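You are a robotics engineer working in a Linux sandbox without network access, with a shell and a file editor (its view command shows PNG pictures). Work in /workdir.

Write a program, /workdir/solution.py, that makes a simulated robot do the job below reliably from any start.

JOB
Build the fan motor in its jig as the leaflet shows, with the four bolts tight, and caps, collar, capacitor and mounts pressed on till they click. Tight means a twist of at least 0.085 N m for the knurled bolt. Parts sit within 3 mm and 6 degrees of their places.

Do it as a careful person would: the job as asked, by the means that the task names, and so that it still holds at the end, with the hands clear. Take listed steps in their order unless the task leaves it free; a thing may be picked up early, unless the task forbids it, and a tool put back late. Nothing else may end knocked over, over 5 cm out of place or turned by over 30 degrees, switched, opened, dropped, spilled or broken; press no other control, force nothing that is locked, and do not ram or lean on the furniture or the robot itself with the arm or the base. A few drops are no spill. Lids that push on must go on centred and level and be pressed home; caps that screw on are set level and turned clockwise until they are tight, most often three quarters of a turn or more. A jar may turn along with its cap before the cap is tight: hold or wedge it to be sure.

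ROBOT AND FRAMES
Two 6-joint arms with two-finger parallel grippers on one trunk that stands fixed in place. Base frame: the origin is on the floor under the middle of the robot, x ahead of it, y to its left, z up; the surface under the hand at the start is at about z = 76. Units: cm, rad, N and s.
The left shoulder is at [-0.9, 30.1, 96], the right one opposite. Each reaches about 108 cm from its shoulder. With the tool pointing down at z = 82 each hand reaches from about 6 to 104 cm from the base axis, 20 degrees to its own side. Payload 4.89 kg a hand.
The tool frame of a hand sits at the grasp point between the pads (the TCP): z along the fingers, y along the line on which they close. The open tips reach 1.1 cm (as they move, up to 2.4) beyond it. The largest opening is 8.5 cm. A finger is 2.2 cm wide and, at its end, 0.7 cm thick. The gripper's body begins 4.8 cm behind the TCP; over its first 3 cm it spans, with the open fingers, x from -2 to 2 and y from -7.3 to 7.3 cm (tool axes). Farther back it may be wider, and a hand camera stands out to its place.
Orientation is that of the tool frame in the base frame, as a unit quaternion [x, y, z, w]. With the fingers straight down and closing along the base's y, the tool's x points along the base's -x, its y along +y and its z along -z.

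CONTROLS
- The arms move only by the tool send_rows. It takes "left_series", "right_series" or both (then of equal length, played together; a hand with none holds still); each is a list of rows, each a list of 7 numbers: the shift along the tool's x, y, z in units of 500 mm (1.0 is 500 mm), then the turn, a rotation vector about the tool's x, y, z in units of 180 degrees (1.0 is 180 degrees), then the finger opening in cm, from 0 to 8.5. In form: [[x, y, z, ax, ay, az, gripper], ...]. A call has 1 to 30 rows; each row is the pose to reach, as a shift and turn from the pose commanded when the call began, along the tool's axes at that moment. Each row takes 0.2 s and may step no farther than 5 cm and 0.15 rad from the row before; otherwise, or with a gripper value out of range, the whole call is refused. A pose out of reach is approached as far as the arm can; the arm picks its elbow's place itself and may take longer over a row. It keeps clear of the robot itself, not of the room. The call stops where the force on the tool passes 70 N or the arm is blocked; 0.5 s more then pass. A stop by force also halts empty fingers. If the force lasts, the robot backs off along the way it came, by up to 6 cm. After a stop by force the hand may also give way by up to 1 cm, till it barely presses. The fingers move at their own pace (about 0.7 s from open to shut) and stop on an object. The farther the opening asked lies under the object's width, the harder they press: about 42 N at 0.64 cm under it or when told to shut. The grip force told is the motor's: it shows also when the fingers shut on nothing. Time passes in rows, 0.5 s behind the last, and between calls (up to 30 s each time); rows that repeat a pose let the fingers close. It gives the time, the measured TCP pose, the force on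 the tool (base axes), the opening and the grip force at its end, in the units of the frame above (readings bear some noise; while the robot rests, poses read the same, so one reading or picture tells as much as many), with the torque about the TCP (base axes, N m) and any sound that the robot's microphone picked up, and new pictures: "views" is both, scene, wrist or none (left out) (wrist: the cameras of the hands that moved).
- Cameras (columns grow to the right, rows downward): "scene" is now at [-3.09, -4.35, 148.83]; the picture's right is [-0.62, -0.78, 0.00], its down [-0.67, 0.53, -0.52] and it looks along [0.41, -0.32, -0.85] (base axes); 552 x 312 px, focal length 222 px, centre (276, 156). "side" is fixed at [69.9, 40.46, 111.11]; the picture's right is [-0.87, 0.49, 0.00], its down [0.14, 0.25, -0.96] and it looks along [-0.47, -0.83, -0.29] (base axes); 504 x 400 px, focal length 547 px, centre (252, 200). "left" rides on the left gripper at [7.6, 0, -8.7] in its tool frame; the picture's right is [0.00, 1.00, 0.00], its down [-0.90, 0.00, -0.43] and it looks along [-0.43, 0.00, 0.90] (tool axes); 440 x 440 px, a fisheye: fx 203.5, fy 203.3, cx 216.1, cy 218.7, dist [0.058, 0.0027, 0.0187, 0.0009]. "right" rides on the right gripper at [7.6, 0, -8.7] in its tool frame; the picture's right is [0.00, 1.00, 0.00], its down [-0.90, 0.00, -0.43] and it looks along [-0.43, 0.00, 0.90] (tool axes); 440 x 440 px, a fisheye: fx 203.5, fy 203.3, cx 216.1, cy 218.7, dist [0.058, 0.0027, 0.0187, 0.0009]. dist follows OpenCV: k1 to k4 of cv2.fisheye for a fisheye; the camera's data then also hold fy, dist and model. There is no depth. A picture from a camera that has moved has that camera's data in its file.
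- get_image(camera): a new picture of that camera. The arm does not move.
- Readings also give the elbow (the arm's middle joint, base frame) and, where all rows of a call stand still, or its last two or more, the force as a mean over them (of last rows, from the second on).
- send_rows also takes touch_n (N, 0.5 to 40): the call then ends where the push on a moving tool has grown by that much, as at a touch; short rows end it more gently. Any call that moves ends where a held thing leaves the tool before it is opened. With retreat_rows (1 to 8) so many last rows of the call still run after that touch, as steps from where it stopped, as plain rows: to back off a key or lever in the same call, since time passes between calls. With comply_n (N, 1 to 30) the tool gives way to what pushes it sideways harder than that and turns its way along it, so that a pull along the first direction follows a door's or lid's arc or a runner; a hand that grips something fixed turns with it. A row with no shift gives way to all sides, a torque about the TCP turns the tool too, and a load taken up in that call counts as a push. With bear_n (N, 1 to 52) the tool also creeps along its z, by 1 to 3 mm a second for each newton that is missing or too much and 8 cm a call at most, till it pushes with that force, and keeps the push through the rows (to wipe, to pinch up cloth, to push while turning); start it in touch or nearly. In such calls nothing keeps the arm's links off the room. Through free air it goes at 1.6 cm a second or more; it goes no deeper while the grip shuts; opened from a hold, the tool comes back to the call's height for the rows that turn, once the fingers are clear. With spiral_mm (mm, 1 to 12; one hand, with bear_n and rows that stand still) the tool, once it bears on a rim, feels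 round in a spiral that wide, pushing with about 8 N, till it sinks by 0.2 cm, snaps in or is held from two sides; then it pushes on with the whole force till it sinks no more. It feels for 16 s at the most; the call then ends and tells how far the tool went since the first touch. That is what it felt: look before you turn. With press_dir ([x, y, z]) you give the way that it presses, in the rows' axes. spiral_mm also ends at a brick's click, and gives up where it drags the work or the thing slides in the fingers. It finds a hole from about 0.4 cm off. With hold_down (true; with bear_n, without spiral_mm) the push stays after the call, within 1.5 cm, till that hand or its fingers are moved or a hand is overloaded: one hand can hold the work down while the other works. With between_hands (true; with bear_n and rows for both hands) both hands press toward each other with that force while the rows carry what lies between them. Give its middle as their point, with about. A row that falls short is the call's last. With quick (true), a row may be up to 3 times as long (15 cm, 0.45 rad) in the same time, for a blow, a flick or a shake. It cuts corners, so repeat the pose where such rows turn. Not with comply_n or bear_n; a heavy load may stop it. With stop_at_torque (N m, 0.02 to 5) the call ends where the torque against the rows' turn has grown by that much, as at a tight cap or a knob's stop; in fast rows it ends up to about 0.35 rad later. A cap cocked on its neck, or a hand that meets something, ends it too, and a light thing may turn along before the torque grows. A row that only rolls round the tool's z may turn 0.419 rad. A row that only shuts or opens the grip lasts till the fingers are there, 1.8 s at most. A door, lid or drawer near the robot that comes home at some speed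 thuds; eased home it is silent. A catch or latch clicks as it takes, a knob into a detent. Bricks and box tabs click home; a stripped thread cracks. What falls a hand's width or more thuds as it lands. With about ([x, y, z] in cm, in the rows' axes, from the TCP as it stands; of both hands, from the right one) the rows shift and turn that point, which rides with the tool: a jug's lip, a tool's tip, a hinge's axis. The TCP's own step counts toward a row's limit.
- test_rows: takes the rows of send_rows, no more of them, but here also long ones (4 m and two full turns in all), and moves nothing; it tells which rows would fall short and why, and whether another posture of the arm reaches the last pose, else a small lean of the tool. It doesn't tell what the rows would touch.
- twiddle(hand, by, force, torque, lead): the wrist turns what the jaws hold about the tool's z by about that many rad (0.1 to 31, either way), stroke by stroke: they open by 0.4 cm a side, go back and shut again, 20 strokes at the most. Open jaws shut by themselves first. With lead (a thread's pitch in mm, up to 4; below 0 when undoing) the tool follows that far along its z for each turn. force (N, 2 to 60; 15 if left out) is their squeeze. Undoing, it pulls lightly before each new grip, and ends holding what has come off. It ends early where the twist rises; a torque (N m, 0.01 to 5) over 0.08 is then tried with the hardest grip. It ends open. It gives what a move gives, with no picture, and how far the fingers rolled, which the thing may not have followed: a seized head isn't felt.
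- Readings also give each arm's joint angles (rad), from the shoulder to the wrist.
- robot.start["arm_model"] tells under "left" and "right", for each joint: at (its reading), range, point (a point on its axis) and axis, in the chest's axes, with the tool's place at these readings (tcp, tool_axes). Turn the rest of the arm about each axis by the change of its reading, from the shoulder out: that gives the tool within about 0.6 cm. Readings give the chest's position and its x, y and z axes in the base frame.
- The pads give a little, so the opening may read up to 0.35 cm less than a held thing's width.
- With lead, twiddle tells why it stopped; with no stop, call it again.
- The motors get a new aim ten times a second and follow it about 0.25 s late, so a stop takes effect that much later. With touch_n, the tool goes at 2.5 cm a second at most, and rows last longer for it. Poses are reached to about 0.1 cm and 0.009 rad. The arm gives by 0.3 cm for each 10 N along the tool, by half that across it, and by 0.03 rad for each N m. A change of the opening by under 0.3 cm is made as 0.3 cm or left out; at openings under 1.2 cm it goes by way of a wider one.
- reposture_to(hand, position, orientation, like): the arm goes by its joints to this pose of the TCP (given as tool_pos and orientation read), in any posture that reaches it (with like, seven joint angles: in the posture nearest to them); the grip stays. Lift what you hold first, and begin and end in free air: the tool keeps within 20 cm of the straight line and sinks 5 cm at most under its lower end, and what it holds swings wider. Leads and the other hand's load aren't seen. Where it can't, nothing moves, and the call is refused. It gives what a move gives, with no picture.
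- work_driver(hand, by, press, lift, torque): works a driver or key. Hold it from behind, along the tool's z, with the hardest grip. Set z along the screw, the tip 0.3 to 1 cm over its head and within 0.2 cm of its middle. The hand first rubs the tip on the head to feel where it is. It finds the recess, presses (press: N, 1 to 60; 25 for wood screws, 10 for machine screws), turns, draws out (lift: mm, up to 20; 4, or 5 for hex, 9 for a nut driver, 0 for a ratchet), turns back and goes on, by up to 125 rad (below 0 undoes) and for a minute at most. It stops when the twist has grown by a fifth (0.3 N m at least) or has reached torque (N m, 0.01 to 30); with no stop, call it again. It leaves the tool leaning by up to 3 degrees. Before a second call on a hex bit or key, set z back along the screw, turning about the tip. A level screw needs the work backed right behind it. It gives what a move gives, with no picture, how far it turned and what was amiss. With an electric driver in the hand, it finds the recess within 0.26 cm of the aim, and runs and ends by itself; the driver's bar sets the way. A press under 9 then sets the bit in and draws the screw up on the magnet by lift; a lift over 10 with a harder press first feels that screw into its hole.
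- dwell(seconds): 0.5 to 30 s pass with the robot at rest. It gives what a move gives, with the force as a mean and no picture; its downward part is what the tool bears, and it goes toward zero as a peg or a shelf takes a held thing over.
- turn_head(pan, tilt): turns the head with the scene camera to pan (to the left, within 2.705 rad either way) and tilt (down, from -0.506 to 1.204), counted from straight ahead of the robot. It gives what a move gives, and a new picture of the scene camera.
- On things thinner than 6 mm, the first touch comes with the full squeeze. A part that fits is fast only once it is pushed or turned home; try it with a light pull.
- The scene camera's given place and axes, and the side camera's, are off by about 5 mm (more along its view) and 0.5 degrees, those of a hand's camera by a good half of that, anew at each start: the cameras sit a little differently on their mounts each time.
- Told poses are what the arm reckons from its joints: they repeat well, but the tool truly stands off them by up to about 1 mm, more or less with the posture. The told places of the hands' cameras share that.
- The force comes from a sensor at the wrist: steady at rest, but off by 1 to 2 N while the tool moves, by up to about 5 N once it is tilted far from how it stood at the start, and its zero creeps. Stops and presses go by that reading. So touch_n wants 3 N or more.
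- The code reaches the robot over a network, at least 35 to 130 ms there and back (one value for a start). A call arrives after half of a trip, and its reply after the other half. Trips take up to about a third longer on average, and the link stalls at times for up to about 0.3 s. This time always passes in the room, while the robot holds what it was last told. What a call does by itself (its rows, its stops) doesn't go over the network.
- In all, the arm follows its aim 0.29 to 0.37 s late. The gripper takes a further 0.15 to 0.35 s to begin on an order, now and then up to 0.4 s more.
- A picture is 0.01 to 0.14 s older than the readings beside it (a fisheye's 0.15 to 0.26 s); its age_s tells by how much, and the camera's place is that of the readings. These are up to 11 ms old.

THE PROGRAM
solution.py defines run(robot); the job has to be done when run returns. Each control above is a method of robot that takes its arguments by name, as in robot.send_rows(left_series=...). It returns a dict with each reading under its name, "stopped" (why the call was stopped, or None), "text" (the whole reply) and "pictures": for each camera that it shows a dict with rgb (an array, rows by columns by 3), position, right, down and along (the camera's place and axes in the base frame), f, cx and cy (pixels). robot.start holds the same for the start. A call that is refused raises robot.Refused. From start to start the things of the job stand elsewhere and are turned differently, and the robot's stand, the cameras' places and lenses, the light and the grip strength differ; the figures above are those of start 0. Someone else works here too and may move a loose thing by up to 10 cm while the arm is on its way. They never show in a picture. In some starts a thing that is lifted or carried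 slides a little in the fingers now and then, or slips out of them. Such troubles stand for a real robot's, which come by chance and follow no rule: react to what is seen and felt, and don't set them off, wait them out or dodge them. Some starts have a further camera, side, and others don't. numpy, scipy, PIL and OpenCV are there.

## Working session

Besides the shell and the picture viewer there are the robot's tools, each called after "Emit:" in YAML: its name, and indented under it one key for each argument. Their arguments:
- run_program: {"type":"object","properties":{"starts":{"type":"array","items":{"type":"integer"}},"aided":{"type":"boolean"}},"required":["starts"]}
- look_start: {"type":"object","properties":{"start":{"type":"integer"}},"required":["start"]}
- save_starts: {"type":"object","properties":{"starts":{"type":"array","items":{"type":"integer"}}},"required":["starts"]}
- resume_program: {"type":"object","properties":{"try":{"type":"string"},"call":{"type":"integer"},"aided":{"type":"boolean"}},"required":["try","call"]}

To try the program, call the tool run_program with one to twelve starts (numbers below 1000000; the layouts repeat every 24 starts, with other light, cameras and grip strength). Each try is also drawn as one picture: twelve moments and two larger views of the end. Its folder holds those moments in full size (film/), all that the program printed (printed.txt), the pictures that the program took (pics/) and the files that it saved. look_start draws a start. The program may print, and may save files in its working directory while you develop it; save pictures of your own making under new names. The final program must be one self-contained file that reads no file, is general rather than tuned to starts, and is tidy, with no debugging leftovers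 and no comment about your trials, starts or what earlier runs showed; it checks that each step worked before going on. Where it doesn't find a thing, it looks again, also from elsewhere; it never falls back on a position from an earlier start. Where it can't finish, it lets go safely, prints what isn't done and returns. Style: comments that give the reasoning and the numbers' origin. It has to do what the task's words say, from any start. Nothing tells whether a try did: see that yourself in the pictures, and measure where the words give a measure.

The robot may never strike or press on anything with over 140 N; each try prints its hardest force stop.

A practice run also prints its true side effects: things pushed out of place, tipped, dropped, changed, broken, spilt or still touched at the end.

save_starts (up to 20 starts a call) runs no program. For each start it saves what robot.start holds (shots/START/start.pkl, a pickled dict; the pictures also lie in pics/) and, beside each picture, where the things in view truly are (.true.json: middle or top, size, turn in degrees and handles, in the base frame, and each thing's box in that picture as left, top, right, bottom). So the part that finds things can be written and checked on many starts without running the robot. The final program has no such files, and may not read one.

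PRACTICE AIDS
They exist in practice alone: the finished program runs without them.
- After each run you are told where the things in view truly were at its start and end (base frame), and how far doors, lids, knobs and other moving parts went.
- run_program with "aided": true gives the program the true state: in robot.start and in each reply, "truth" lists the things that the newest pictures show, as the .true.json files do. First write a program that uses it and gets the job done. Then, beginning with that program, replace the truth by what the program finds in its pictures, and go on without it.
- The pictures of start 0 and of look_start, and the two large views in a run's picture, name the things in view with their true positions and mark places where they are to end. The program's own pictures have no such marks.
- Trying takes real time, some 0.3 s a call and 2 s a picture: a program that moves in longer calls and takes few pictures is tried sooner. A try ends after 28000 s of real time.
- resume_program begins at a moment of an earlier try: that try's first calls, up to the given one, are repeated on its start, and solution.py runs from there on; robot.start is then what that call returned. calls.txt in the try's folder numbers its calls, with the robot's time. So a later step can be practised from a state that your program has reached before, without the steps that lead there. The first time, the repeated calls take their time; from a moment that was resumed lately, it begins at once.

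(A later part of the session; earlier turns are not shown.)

```bash
cd /workdir && ls && cat src/10_base.py src/20_arm.py
```

```text
pics
py
runs
shots
solution.py
src
start0
tmp
tools
"""Builds the fan motor in its jig, in the order of the leaflet.

Lengths are in cm, angles in rad, forces in N. Unless said otherwise, places are in the bench
frame: the origin is on the board's top under the motor's axis, x points to the back of the bench
(towards the capacitor's cup), y to the left along the board, z up. The sizes of the parts and of
the bench's fixtures were measured in hand-camera pictures and by touch. Where the bench stands and
where the parts lie is found anew in the pictures of each run.
"""
import itertools
from dataclasses import dataclass

import cv2
import numpy as np
from scipy.optimize import least_squares
from scipy.spatial.transform import Rotation

X, Y, UP = np.eye(3)
DOWNWARD = np.diag([-1.0, 1.0, -1.0])  # tool axes with the fingers straight down


class Trouble(Exception):
    """A step did not go as planned; looking again and repeating it may help."""


# --------------------------------------------------------------------------------------------------
# Geometry
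# --------------------------------------------------------------------------------------------------

def length(v):
    return np.sqrt(np.sum(np.square(v), axis=-1))


def unit(v):
    return v / (length(v)[..., None] + 1e-12)


def turn(axis, angle=1.0):
    """Rotation matrices about the axes by the angles (both may be arrays)."""
    vector = np.asarray(axis, float) * np.asarray(angle, float)[..., None]
    return Rotation.from_rotvec(vector.reshape(-1, 3)).as_matrix().reshape(vector.shape + (3,))


def rotation_vector(matrix):
    return Rotation.from_matrix(matrix).as_rotvec()


def tilt_to(axis):
    """The shortest rotations that bring UP onto the unit axes."""
    hinge = unit(np.cross(UP, axis) + 1e-7 * X)
    return turn(hinge, np.arccos(np.clip(axis[..., 2], -1, 1)))


def heading(angle):
    angle = np.asarray(angle, float)
    return np.stack([np.cos(angle), np.sin(angle), 0 * angle], -1)


def grid(*values):
    """All combinations of the values, one in each row."""
    return np.stack(np.meshgrid(*values, indexing='ij'), -1).reshape(-1, len(values)).astype(float)


class Solid:
    """A box, or a cylinder along its own z, that the hands keep clear of."""

    def __init__(self, centre, half, axes=np.eye(3), is_round=False):
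        self.centre, self.half = np.array(centre, float), np.array(half, float)
        self.axes, self.is_round = axes, is_round

    def placed(self, centre, axes):
        return Solid(centre + axes @ self.centre, self.half, axes @ self.axes, self.is_round)

    def distance(self, points):
        """Signed distance from the surface, below zero inside."""
        local = np.abs((points - self.centre) @ self.axes)
        if self.is_round:
            over = [np.hypot(local[..., 0], local[..., 1]) - self.half[0],
                    local[..., 2] - self.half[2]]
        else:
            over = [local[..., i] - self.half[i] for i in range(3)]
        outside = np.sqrt(sum(np.maximum(o, 0) ** 2 for o in over))
        return outside + np.minimum(np.maximum.reduce(over), 0)

    def corners(self):
        if self.is_round:
            rim = heading(np.arange(12) * np.pi / 6)
            local = np.vstack([rim - UP, rim + UP])
        else:
            local = grid((-1, 0, 1), (-1, 0, 1), (-1, 1))
        return self.centre + (local * self.half) @ self.axes.T


def box(xs, ys, zs):
    limits = np.array([xs, ys, zs], float)
    return Solid(limits.mean(1), np.ptp(limits, axis=1) / 2)


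def post(x, y, radius, z0, z1):
    return Solid((x, y, (z0 + z1) / 2), (radius, radius, (z1 - z0) / 2), is_round=True)


def gaps(points, radii, solids, enough=3.0):
    """For each row of balls, the least gap to any of the solids, capped at enough."""
    least = np.full(len(points), enough)
    middle = points.mean(1)
    spread = (length(points - middle[:, None]) + radii).max(1)
    for solid in solids:
        near = solid.distance(middle) - spread < least
        if near.any():
            least[near] = np.minimum(least[near], (solid.distance(points[near]) - radii).min(1))
    return least


# --------------------------------------------------------------------------------------------------
# The bench
# --------------------------------------------------------------------------------------------------

TABLE_Z = -1.2                 # the board is 1.2 thick
ROUGH_BOARD_Z = 76 - TABLE_Z   # base frame, from the stated height of the bench; then felt
BOARD = box((-18.5, 9.5), (-29, 29), (-9, 0))
TABLE = box((-20.5, 65), (-85, 48), (-30, TABLE_Z))
LABEL = box((-17.6, -15.8), (-5, 5), (-1, 0))
RACK = box((-9.7, 6.7), (-26.5, -24.5), (-1, 4.7))
STAND = box((0.5, 3.5), (23.5, 26.5), (-1, 3.25))   # the block with a hole for the rotor
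SOCKET = box((10.8, 19.2), (32.7, 46.2), (-2, 2.1))
SWITCH = box((12.3, 17.7), (33.2, 37.2), (-2, 4.2))  # with a margin: it must not be pressed
JIG = [box((-4.4, 4.4), (-4.4, 4.4), (-1, 2.5)), box((-1.2, 1.2), (-6.6, 6.6), (-1, 2.0)),
       box((4, 7.4), (-1.3, 1.3), (-1, 2.0))]

BOLT_HOLES = grid((-2.45, 2.45), (-2.45, 2.45))
STUDS = grid((0,), (-5.35, 5.35))
CUP = (5.8, 0)
BOSS_TOP, POST_TOP, CUP_TOP, EAR_TOP, STUD_TOP = 2.6, 4.2, 3.2, 2.0, 2.9
REAR_BRACKET = ([post(0, 0, 1.65, 1, BOSS_TOP), post(*CUP, 1.55, 1, CUP_TOP)]
                + [post(x, y, 0.3, 1, STUD_TOP) for x, y in STUDS]
                + [post(x, y, 0.6, 1, POST_TOP) for x, y in BOLT_HOLES]
                # Two guide tabs at each corner centre the stator.
                + [box((3.15, 3.45), (side * 1.9, side * 3.0), (1, 4.8)).placed(0, turn(UP, angle))
                   for side in (-1, 1) for angle in np.arange(4) * np.pi / 2])

RACK_HOLES = grid((-8.25, -3.75, 0.75, 5.25), (-25.5,))
FELT_PEGS = grid((-8.5,), (12.5, 18.5))
WASHER_PEGS = grid((-12,), (5.5,))
PEG_SHOULDER = 0.8
PEGS = ([post(x, y, 0.95, -1, 1.3) for x, y in FELT_PEGS]
        + [post(x, y, 0.7, -1, 1.2) for x, y in WASHER_PEGS])

# The leaflet leans back by 30 degrees; its easel fills the space behind it.
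LEAFLET = Solid((-0.3, -53.5, 10.0), (5.2, 21.8, 16.3), turn(UP, -0.26) @ turn(Y, 0.524))
CLUTTER = [LEAFLET, SOCKET, SWITCH,
           box((22, 42), (1, 20), (-2, 3)),       # tray of knobs
           box((16, 60), (-80, -25), (-2, 10)),   # rag and fan guard
           box((34, 60), (-25, 50), (-2, 19)),    # fan column
           box((16, 60), (50, 75), (-20, 32))]    # fan foot
FIXTURES = [BOARD, TABLE, RACK, STAND] + JIG + REAR_BRACKET + PEGS + CLUTTER


def ground(points):
    """Height of the board or the bench top under the points."""
    on_board = np.all(np.abs(points[..., :2] - BOARD.centre[:2]) < BOARD.half[:2], axis=-1)
    return np.where(on_board, 0.0, TABLE_Z)
# --------------------------------------------------------------------------------------------------
# The arms and grippers
# --------------------------------------------------------------------------------------------------

# Link lengths as robot.start["arm_model"] gives them; the left arm mirrors the right one.
SHOULDER = np.array([6.0, -42.0, 96.0])
SIDE_OFFSET, WRIST_LINK, TOOL_LENGTH = 13.4, 10.0, 24.2
STRETCH_MAX = 81.62   # shoulder to wrist: 42.5 + 39.2, less a little so that the elbow stays bent
STRETCH_MIN = 17.5    # at 15.6 the forearm meets the upper arm
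ROLL_MAX = 2.95       # the last joint ends at 3.05
TRUNK = [box((-6, 18), (-57, 57), (70, 81)),   # base frame: the beam and the arms' feet
         post(6, -42, 8.5, 78, 104), post(6, 42, 8.5, 78, 104)]
GIVE = 0.032          # cm for each N along the tool

CAMERA_PLACE = np.array([7.6, 0.0, -8.7])   # tool frame
WIDE_OPEN = 8.5
PAD_HALF_WIDTH, PAD_LENGTH = 1.1, 3.75


def tip_depth(opening):
    """How far the fingertips reach beyond the TCP: they swing on links 5.75 long."""
    return np.sqrt(5.75 ** 2 - (opening / 2 - 0.55) ** 2) - 3.3


def gripper_pieces(opening):
    """The gripper as convex pieces, each a cloud of ball centres (tool frame) with one radius."""
    inner, tip = opening / 2, tip_depth(opening)

    def slab(half_width, start, end, spacing):
        across = np.linspace(-half_width, half_width, int(2 * half_width / spacing) + 2)
        along = np.linspace(start, end, int(length(np.subtract(end, start)) / spacing) + 2)
        return np.array([(x, y, z) for x in across for y, z in along])

    finger = [(np.vstack([slab(1.0, (inner + 0.1, tip - 0.1), (inner + 0.1, tip - 3.6), 0.7),
                          slab(1.0, (inner + 0.63, tip - 0.1), (inner + 0.63, tip - 3.6), 0.55)]),
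               0.1),
              (slab(0.3, (inner + 0.4, tip - 1.5), (inner + 1.0, tip - 3.3), 0.6), 0.4),
              (slab(0.8, (inner + 0.8, tip - 4.3), (inner + 2.55, tip - 5.1), 0.8), 0.65),
              (slab(1.4, (inner + 0.75, tip - 4.45), (1.35, -7.7), 1.0), 0.6),
              (slab(0.7, (inner + 2.45, tip - 5.4), (5.6 + 0.15 * inner, -6.2 - 0.5 * inner), 1.0),
               0.85)]
    pieces = [(points * [1, side, 1], radius) for points, radius in finger for side in (-1, 1)]
    return pieces + [(grid((-2.2, 0, 2.2), (-2.8, 0, 2.8), (-8.1, -11)), 1.7)]


def gripper_balls(opening):
    """Centres and radii of balls that cover the gripper, its mount and its camera."""
    pieces = gripper_pieces(opening) + [
        (grid((0,), (0,), (-14, -18)), 5.2), (grid((0,), (0,), (-TOOL_LENGTH,)), 7.0),
        (np.array([CAMERA_PLACE + (0.5, 0, -1.0), (6, 0, -12)]), 2.6)]
    return (np.vstack([points for points, _ in pieces]),
            np.concatenate([np.full(len(points), radius) for points, radius in pieces]))


class Hand:
    """One arm with its gripper and camera. A pose is a TCP position and a matrix of tool axes."""

    def __init__(self, robot, name):
        self.robot, self.name = robot, name
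        self.mirror = np.array([1.0, 1.0 if name == 'right' else -1.0, 1.0])
        self.reply = robot.start
        self.sounds = []
        # Each arm is off by its own millimetre, so each keeps its own idea of the bench frame.
        self.origin, self.axes = np.zeros(3), np.eye(3)
        self.camera_error = np.zeros(6)   # shift and turn of the camera on its mount
        self.balance = np.float32(1)      # the camera's colour gains
        self.aim = self.base_pose()       # the commanded pose, from which rows are counted
        self.asked_opening = WIDE_OPEN

    # Readings

    def reading(self, key):
        return np.array(self.reply[f'{self.name}_{key}'], float)

    def base_pose(self):
        return self.reading('tool_pos'), Rotation.from_quat(self.reading('orientation')).as_matrix()

    def to_base(self, position, axes):
        return position @ self.axes.T + self.origin, self.axes @ axes

    def to_bench(self, position, axes):
        return (position - self.origin) @ self.axes, self.axes.T @ axes

    def pose(self):
        return self.to_bench(*self.base_pose())

    def aimed_pose(self):
        return self.to_bench(*self.aim)

    def opening(self):
        return float(np.clip(self.reading('grip_width'), 0, WIDE_OPEN))

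    def force(self):
        mean = self.reply.get(f'{self.name}_mean force')
        return (self.reading('force') if mean is None else np.array(mean)) @ self.axes

    # Kinematics

    def outward(self, position):
        """The level direction from this arm's shoulder to the position."""
        shoulder = (SHOULDER * self.mirror - self.origin) @ self.axes
        return unit((position - shoulder) * [1, 1, 0])

    def posture(self, position, axes):
        """Shoulder pan, the wrist's distance and height in the arm's plane, pitch, swing, roll."""
        position, axes = self.to_base(position, axes)
        axes = axes * np.outer(self.mirror, self.mirror)
        wrist = position * self.mirror - TOOL_LENGTH * axes[..., 2] - SHOULDER
        radius = np.maximum(length(wrist[..., :2]), SIDE_OFFSET)
        pan = np.arctan2(wrist[..., 1], wrist[..., 0]) - np.arcsin(SIDE_OFFSET / radius)
        rest = turn(UP, -pan) @ axes @ DOWNWARD
        pitch = np.arctan2(rest[..., 0, 2], rest[..., 2, 2])
        return np.stack([pan, np.sqrt(radius ** 2 - SIDE_OFFSET ** 2) - WRIST_LINK * np.cos(pitch),
                         wrist[..., 2] + WRIST_LINK * np.sin(pitch), pitch,
                         -np.arcsin(np.clip(rest[..., 1, 2], -1, 1)),
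                         np.arctan2(rest[..., 1, 0], rest[..., 1, 1])], -1)

    def pose_of(self, posture):
        pan, out, up, pitch, swing, roll = np.moveaxis(posture, -1, 0)
        axes = turn(UP, pan) @ turn(Y, pitch) @ turn(X, swing) @ turn(UP, roll) @ DOWNWARD
        wrist = (heading(pan) * (out + WRIST_LINK * np.cos(pitch))[..., None]
                 + heading(pan + np.pi / 2) * SIDE_OFFSET
                 + UP * (up - WRIST_LINK * np.sin(pitch))[..., None])
        position = (SHOULDER + wrist + TOOL_LENGTH * axes[..., 2]) * self.mirror
        return self.to_bench(position, axes * np.outer(self.mirror, self.mirror))

    def reaches(self, position, axes, spare=0.0):
        _, out, up, pitch, swing, roll = np.moveaxis(self.posture(position, axes), -1, 0)
        stretch = np.hypot(out, up)
        # The limits on pitch and swing keep the wrist well away from its singular posture.
        return ((stretch < STRETCH_MAX - spare) & (stretch > STRETCH_MIN + spare) & (out > 11)
                & (np.abs(roll) < ROLL_MAX) & (np.abs(swing) < 1.1) & (np.abs(pitch) < 1.4))

    def clearance(self, positions, axes, opening, solids, load=(), enough=3.0):
        """For each pose, the least gap between the solids and the hand, its wrist and its load."""
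        solids = solids + [s.placed(-self.origin @ self.axes, self.axes.T) for s in TRUNK]
        axes = np.broadcast_to(axes, (len(positions), 3, 3))
        centres, radii = gripper_balls(opening)
        pads = radii < 0.5
        groups = [(centres[pads], radii[pads]), (centres[~pads], radii[~pads])]
        groups += [(solid.corners(), 0.0) for solid in load]
        found = [gaps(positions[:, None] + points @ axes.transpose(0, 2, 1), sizes, solids, enough)
                 for points, sizes in groups]
        # The wrist's two housings (radius 6) stand beside the tool, at the forearm's end.
        pan, out, up = self.posture(positions, axes)[:, :3].T
        joint = SHOULDER + heading(pan) * out[:, None] + UP * up[:, None]
        housings = np.stack([joint, joint + SIDE_OFFSET * heading(pan + np.pi / 2)], 1)
        found.append(gaps((housings * self.mirror - self.origin) @ self.axes, 8.0, solids, enough))
        return np.min(found, axis=0)

    # Motion

    def call(self, control, **arguments):
        """Uses a control. Returns why it stopped, or an empty text."""
        try:
            self.reply = getattr(self.robot, control)(**arguments)
        except self.robot.Refused as refusal:
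            raise Trouble(f'{control} was refused: {refusal}') from refusal
        if 'heard' in self.reply:
            self.sounds.append(str(self.reply['heard']))
        return self.reply['stopped'] or ('out of reach' * ('out of reach' in self.reply['text']))

    def send(self, positions, axes, rest=0, **options):
        """Goes through the poses, a row each, and rests. Returns whether a touch ended the move."""
        axes = np.broadcast_to(axes, (len(positions), 3, 3))
        poses = [self.to_base(p, a) for p, a in zip(positions, axes)]
        poses += poses[-1:] * rest
        for first in range(0, len(poses), 30):
            chunk, (start, start_axes) = poses[first:first + 30], self.aim
            rows = [np.r_[(p - start) @ start_axes / 50, rotation_vector(start_axes.T @ a) / np.pi,
                          self.asked_opening].tolist() for p, a in chunk]
            stop = self.call('send_rows', **{f'{self.name}_series': rows}, **options)
            position, measured_axes = self.base_pose()
            if stop:
                self.aim = position, measured_axes
                if 'as was asked' in stop:
                    return True
                raise Trouble(stop)
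            self.aim = chunk[-1]
            if length(self.force()) < 2.5:
                # In free air the readings scatter round the commanded pose; leaning on them a
                # little keeps the reckoning from drifting.
                error = rotation_vector(measured_axes @ self.aim[1].T)
                self.aim = (self.aim[0] + 0.4 * (position - self.aim[0]),
                            turn(error, 0.4) @ self.aim[1])
        return False

    def line(self, position, axes=None, step=3.0, rest=0, touch=None):
        """A straight move. With touch it ends at that force and returns whether it did."""
        start, start_axes = self.aimed_pose()
        twist = rotation_vector((start_axes if axes is None else axes) @ start_axes.T)
        count = int(max(length(position - start) / step, length(twist) / 0.13)) + 1
        shares = np.arange(1, count + 1) / count
        return self.send(start + np.outer(shares, position - start),
                         turn(twist, shares) @ start_axes, rest,
                         **({'touch_n': touch} if touch else {}))

    def shift(self, by, **options):
        return self.line(self.aimed_pose()[0] + by, **options)

    def grip(self, opening):
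        """Sets the fingers and returns the opening that they reach."""
        self.asked_opening = float(np.clip(opening, 0, WIDE_OPEN))
        self.shift(0.0, rest=1)
        return self.opening()

    def route(self, position, axes, height):
        """Poses that rise to the height, cross over and come down, all of them within reach."""
        start, start_axes = self.aimed_pose()
        shares = np.linspace(0, 1, 60)
        # Blending the postures keeps each joint within its range.
        postures = np.linspace(self.posture(start, start_axes), self.posture(position, axes), 60)
        way, way_axes = self.pose_of(postures)
        way[:, 2] = np.maximum(start[2] + shares * (position[2] - start[2]), height)
        way = np.vstack([np.linspace(start, way[0], 30), way, np.linspace(way[-1], position, 30)])
        way_axes = np.concatenate([[start_axes] * 30, way_axes, [axes] * 30])
        postures = self.posture(way, way_axes)
        limits = [np.sqrt(np.maximum(stretch ** 2 - postures[:, 2] ** 2, 0))
                  for stretch in (STRETCH_MIN, STRETCH_MAX)]
        postures[:, 1] = np.clip(postures[:, 1], *limits)
        way, way_axes = self.pose_of(postures)
        # Resample evenly, in thirds of a row of at most 4 cm and 0.13 rad.
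        twists = length(rotation_vector(way_axes[1:] @ way_axes[:-1].transpose(0, 2, 1)))
        rows = np.r_[0, np.cumsum(np.maximum(length(np.diff(way, axis=0)) / 4, twists / 0.13))]
        marks = np.linspace(0, rows[-1], 3 * (int(rows[-1]) + 1) + 1)
        return self.pose_of(np.stack([np.interp(marks, rows, c) for c in postures.T], -1))

    def travel(self, position, axes, solids, load=()):
        """Goes to a pose by the lowest route that keeps well clear of the solids."""
        lowest = min(position[2], self.aimed_pose()[0][2])
        for wanted in (2.0, 0.7):
            for height in lowest + np.r_[0:12:2, 12:45:4]:
                way, way_axes = self.route(position, axes, height)
                gap = self.clearance(way, way_axes, self.opening(), solids, load, wanted)
                # Near its ends a route cannot be freer than the ends themselves.
                needed = np.minimum(gap[0] + 0.3 * np.maximum(length(way - way[0]) - 5, 0),
                                    gap[-1] + 0.3 * np.maximum(length(way - way[-1]) - 5, 0))
                if np.all(gap > np.minimum(needed, wanted) - 0.25):
                    self.send(way[3::3], way_axes[3::3], rest=2)
                    return
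        raise Trouble('no free route')

    def park(self, solids):
        """Folds the arm up high in front of its own shoulder, out of the other arm's way."""
        self.travel(*self.to_bench(np.array([33.0, -54, 120]) * self.mirror, DOWNWARD), solids)

    def picture(self):
        data = self.robot.get_image(camera=self.name)['pictures'][self.name]
        return View(data, self, self.opening())
```

```bash
cd /workdir && cat src/30_view.py src/40_outline.py
```

```text
# --------------------------------------------------------------------------------------------------
# Pictures
# --------------------------------------------------------------------------------------------------

CAMERA_AXES = np.array([[0, 1, 0], [-0.9026, 0, -0.4305], [-0.4305, 0, 0.9026]])   # tool frame

# Colours once the board's wood is balanced to WOOD: red less green, green less blue and brightness
# (logarithms), then their spreads. Side faces mirror the wood, so some paints have two entries.
BLACK_LEVEL = 12
WOOD = np.float32([150, 126, 88])
PAINTS = {
    'black': [(-0.05, -0.04, -0.95, 0.04, 0.06, 0.4), (0.10, 0.20, -1.6, 0.08, 0.17, 0.28)],
    'brass': [(0.19, 0.94, -0.15, 0.04, 0.08, 0.5), (0.33, 1.15, -0.85, 0.05, 0.22, 0.3)],
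    'bronze': [(0.31, 0.56, -0.3, 0.045, 0.1, 0.4), (0.46, 0.88, -0.9, 0.06, 0.2, 0.3)],
    'green': [(-0.6, 0.45, -0.7, 0.17, 0.1, 0.5)],
    'red': [(0.78, 0.15, -0.45, 0.12, 0.06, 0.4)],
    'copper': [(0.69, 0.58, -0.6, 0.11, 0.15, 0.4)],
    'cream': [(0.055, 0.17, 0.15, 0.03, 0.035, 0.4)],
    'white': [(0.03, 0.07, 0.35, 0.035, 0.05, 0.35), (0.08, 0.16, -0.25, 0.035, 0.05, 0.25)],
    'steel': [(0.0, 0.02, 0.15, 0.035, 0.045, 0.4)],
    'bench': [(0.17, 0.33, -0.1, 0.035, 0.045, 0.45), (0.17, 0.63, 0.05, 0.035, 0.08, 0.45),
              (0.25, 0.32, -0.4, 0.04, 0.06, 0.4), (0.35, 0.47, -1.1, 0.06, 0.09, 0.35)],
}


def sample(image, pixels):
    """The image's values at the (column, row) pixels; zero outside it."""
    flat = np.ascontiguousarray(pixels, np.float32).reshape(-1, pixels.shape[-2], 2)
    values = cv2.remap(image, flat, None, cv2.INTER_LINEAR)
    return values.reshape(pixels.shape[:-1] + image.shape[2:])


class View:
    """A picture with its camera. Given a hand, it works in that hand's bench frame."""

    def __init__(self, data, hand=None, opening=WIDE_OPEN):
        self.data, self.opening = data, opening
        # Colours are compared as ratios; the offset tames the grain of dark places.
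        self.rgb = np.asarray(data['rgb'], np.float32) + BLACK_LEVEL
        self.maps = {}
        if hand is None:
            self.mount(np.zeros(6), np.zeros(3), np.eye(3))
        else:
            self.mount(hand.camera_error, hand.origin, hand.axes)
            pixels = self.project(grid(np.arange(-17, 9), np.arange(-23, 29), (0,)))
            board = sample(self.rgb, pixels)[sample(self.free(), pixels) > 0.99]
            if len(board) > 100:
                hand.balance = WOOD / np.maximum(np.median(board, 0) - BLACK_LEVEL, 1)
            self.balance = hand.balance

    def mount(self, error, origin, axes):
        """Places the camera, given its error on the mount and the bench frame."""
        told = np.array([self.data[key] for key in ('right', 'down', 'along')], float) @ axes
        told_position = (np.array(self.data['position'], float) - origin) @ axes
        self.position = told_position + error[:3] @ told
        self.axes = turn(error[3:]) @ told
        self.tool_axes = told.T @ CAMERA_AXES
        self.tool_position = told_position - self.tool_axes @ CAMERA_PLACE

    def project(self, points):
        local = (points - self.position) @ self.axes.T
        x, y, z = local[..., 0], local[..., 1], local[..., 2]
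        if self.data.get('model') == 'fisheye':
            radius = np.sqrt(x * x + y * y) + 1e-9
            angle = np.arctan2(radius, z)
            k1, k2, k3, k4 = map(float, self.data['dist'])
            square = angle * angle
            scale = angle * (1 + square * (k1 + square * (k2 + square * (k3 + square * k4)))) / radius
        else:
            scale = 1 / np.maximum(z, 1e-3)
        fx, fy = float(self.data['f']), float(self.data.get('fy', self.data['f']))
        return np.stack([float(self.data['cx']) + fx * scale * x,
                         float(self.data['cy']) + fy * scale * y], -1)

    def free(self):
        """1 where the picture shows the room, 0 on the hand's own gripper and outside the lens."""
        if 'free' not in self.maps:
            free = np.ones(self.rgb.shape[:2], np.uint8)
            if self.data.get('model') == 'fisheye':
                rows, columns = np.indices(free.shape)
                free[np.hypot(columns - self.data['cx'], rows - self.data['cy']) > 240] = 0
                bulge = unit(grid((-1, 0, 1), (-1, 0, 1), (-1, 0, 1)))
                for points, radius in gripper_pieces(self.opening):
                    skin = (points[:, None] + radius * bulge).reshape(-1, 3)
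                    pixels = self.project(self.tool_position + skin @ self.tool_axes.T)
                    hull = cv2.convexHull(np.round(np.clip(pixels, -999, 999)).astype(np.int32))
                    cv2.fillConvexPoly(free, hull, 0)
            self.maps['free'] = free.astype(np.float32)
        return self.maps['free']

    def likelihood(self, paint):
        if 'tone' not in self.maps:
            red, green, blue = cv2.split(np.log((self.rgb - BLACK_LEVEL) * self.balance + BLACK_LEVEL))
            brightness = (red + green + blue) / 3 - np.log(WOOD + BLACK_LEVEL).mean()
            self.maps['tone'] = red - green, green - blue, brightness
        misfits = [sum(((tone - entry[i]) / entry[3 + i]) ** 2
                       for i, tone in enumerate(self.maps['tone'])) for entry in PAINTS[paint]]
        return 1 / (1 + np.minimum.reduce(misfits) / 6) ** 3   # long tails, for blurred edges

    def likeness(self, paint):
        """For each pixel, from 0 to 1, how much more it looks like the paint than like the bench."""
        if 'bench' not in self.maps:
            self.maps['bench'] = self.likelihood('bench') + 0.02
        if paint not in self.maps:
            own = self.likelihood(paint)
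            self.maps[paint] = own / (own + self.maps['bench'])
        return self.maps[paint]
# --------------------------------------------------------------------------------------------------
# Outlines
# --------------------------------------------------------------------------------------------------
# An outline is an array of samples along a thing's edges. Each sample is five vectors: its place,
# the edge's direction, the way out of the thing, and the normals of the two faces that meet there.

RANDOM = np.random.default_rng(0)


def rim(radius, z, facing=1, at=(0, 0), hole=False):
    count = int(10 + 9 * radius)
    out = heading((np.arange(count) + 0.5) * 2 * np.pi / count)
    face = np.tile(facing * UP, (count, 1))
    return np.stack([(*at, z) + radius * out, np.cross(UP, out), face + (-out if hole else out),
                     face, face if hole else out], 1)


def edge(start, end, first, second, out=None, spacing=0.5):
    count = int(length(np.subtract(end, start)) / spacing) + 1
    along = np.subtract(end, start)
    out = np.add(first, second) if out is None else out
    return np.array([(start + along * (i + 0.5) / count, unit(along), out, first, second)
                     for i in range(count)], float)


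def drum(radius, z0, z1, ends=(-1, 1)):
    """A cylinder seen from its +x side."""
    return np.vstack([edge((0, side * radius, z0), (0, side * radius, z1), X, -X, side * Y, 0.35)
                      for side in (-1, 1)]
                     + [rim(radius, z1 if end > 0 else z0, end) for end in ends])


def square(xs, ys, z, facing=1, spacing=0.5):
    corners = np.array([(xs[0], ys[0], z), (xs[1], ys[0], z), (xs[1], ys[1], z), (xs[0], ys[1], z)])
    return np.vstack([edge(corners[i - 1], corners[i], facing * UP, side, spacing=spacing)
                      for i, side in enumerate((-X, -Y, X, Y))])


def trace(view, outline, origins, axes):
    """For each pose and sample: its pixel, the outward normal there, and how many faces show."""
    place, along, out, first, second = outline.astype(np.float32).transpose(1, 0, 2)
    sight = np.einsum('ni,nij->nj', view.position - origins, axes).astype(np.float32)[:, None] - place
    faces = (np.sum(sight * first, -1) > 0) * 1 + (np.sum(sight * second, -1) > 0)
    across = unit(np.cross(along, sight))
    across *= np.copysign(np.float32(0.05), np.sum(across * out, -1))[..., None]
    pixels, beside = (view.project(origins[:, None] + points @ axes.transpose(0, 2, 1))
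                      for points in (place, place + across))
    return pixels, unit(beside - pixels), faces


def contrast(view, pixels, step):
    """From 0 to 1, how unlike the two sides are. Hue counts extra, as shadows hardly change it."""
    one, other = sample(view.rgb, pixels + step), sample(view.rgb, pixels - step)
    change = (one - other) / (one + other + 1)
    size = length(change + 1.5 * (change - change.mean(-1, keepdims=True)))
    return size / (size + 0.15)


def climb(score, trials, spread, rounds=9):
    """Random search that narrows down round the best trials. Returns the best and its score."""
    for step in range(rounds):
        best = trials[np.argsort(-score(trials, 1 - step / rounds))[:8]]
        noise = RANDOM.standard_normal((12,) + best.shape) * spread * 0.72 ** step
        trials = np.vstack([best, *(best + noise)])
    scores = score(trials, 0.0)
    return trials[np.argsort(-scores)[:4]].mean(0), scores.max()


def landmarks():
    return np.vstack(
        [square((-18.5, 9.5), (-29, 29), 0, spacing=2.0), square((-17.6, -15.8), (-5, 5), 0),
         rim(1.65, BOSS_TOP), rim(0.8, BOSS_TOP, hole=True), rim(1.58, CUP_TOP, at=CUP)]
        + [rim(0.6, POST_TOP, at=at) for at in BOLT_HOLES]
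        + [rim(0.21, POST_TOP, at=at, hole=True) for at in BOLT_HOLES]
        + [rim(1.25, PEG_SHOULDER + 0.6, at=at) for at in FELT_PEGS]
        + [rim(0.95, PEG_SHOULDER + 0.2, at=at) for at in WASHER_PEGS]
        + [edge((x, y * 3.5, EAR_TOP), (x, y * 6.4, EAR_TOP), UP, x * X, spacing=0.3)
           for x, y in grid((-1, 1), (-1, 1))]
        + [edge((-1, y * 6.4, EAR_TOP), (1, y * 6.4, EAR_TOP), UP, y * Y, spacing=0.3)
           for y in (-1, 1)])


def bench_offset(view, spread, yaw_spread):
    """The shift and turn of the bench that fit one picture best, and how well they do."""
    marks = landmarks()[::2]

    def score(trials, coarseness):
        pixels, normals, faces = trace(view, marks, trials[:, :3], turn(UP, trials[:, 3]))
        seen = (faces > 0) * sample(view.free(), pixels)
        strength = contrast(view, pixels, (1 + 2 * coarseness) * normals)
        return np.sum(seen * (strength - 0.3), 1) / len(marks)

    spread = np.array([spread, spread, 0.3, yaw_spread])
    return climb(score, RANDOM.uniform(-1, 1, (1500, 4)) * spread, 0.15 * spread + (0, 0, 0.2, 0))


def adjust(hand, views, shifts, felt_height=None):
    """Fits the bench frame and the camera's error on its mount to the landmarks in the views.

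    It starts from the bench's shift in each view, and returns the median misfit in pixels."""
    marks = landmarks()
    told_yaw = np.arctan2(hand.axes[1, 0], hand.axes[0, 0])
    values = np.r_[hand.camera_error, hand.origin, told_yaw]

    def misfit(values, matches):
        hand.camera_error, hand.origin, hand.axes = values[:6], values[6:9], turn(UP, values[9])
        errors = []
        for view, (places, pixels, normals) in zip(views, matches):
            view.mount(hand.camera_error, hand.origin, hand.axes)
            errors.append(np.sum((view.project(places) - pixels) * normals, 1))
        return np.concatenate(errors)

    def residuals(values, matches, scale):
        errors = misfit(values, matches)
        known = [values[:3] / 0.15, values[3:6] / 0.002]   # the mount is off by 3 mm, 0.3 degrees
        if felt_height is not None:
            known.append([(values[8] - felt_height) / 0.003])
        return np.concatenate([errors / (1 + (errors / scale) ** 2) ** 0.4] + known)

    for reach in (3.0, 2.5, 2.0, 1.5, 1.5):
        offsets, matches = np.linspace(-reach, reach, 41), []
        for view, shift in zip(views, shifts):
            pixels, normals, faces = (a[0] for a in trace(view, marks, shift[None], np.eye(3)[None]))
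            probes = pixels[:, None] + offsets[:, None] * normals[:, None]
            strength = contrast(view, probes, normals[:, None])
            peak = strength.argmax(1)
            good = ((faces > 0) & (sample(view.free(), probes).min(1) > 0.99)
                    & (strength.max(1) > 0.3) & (np.abs(offsets[peak]) < reach))
            matches.append((marks[good, 0], probes[good, peak[good]], normals[good]))
        values = least_squares(residuals, values, args=(matches, reach / 3), x_scale='jac').x
        errors, shifts = misfit(values, matches), np.zeros((len(views), 3))
    return np.median(np.abs(errors))
```

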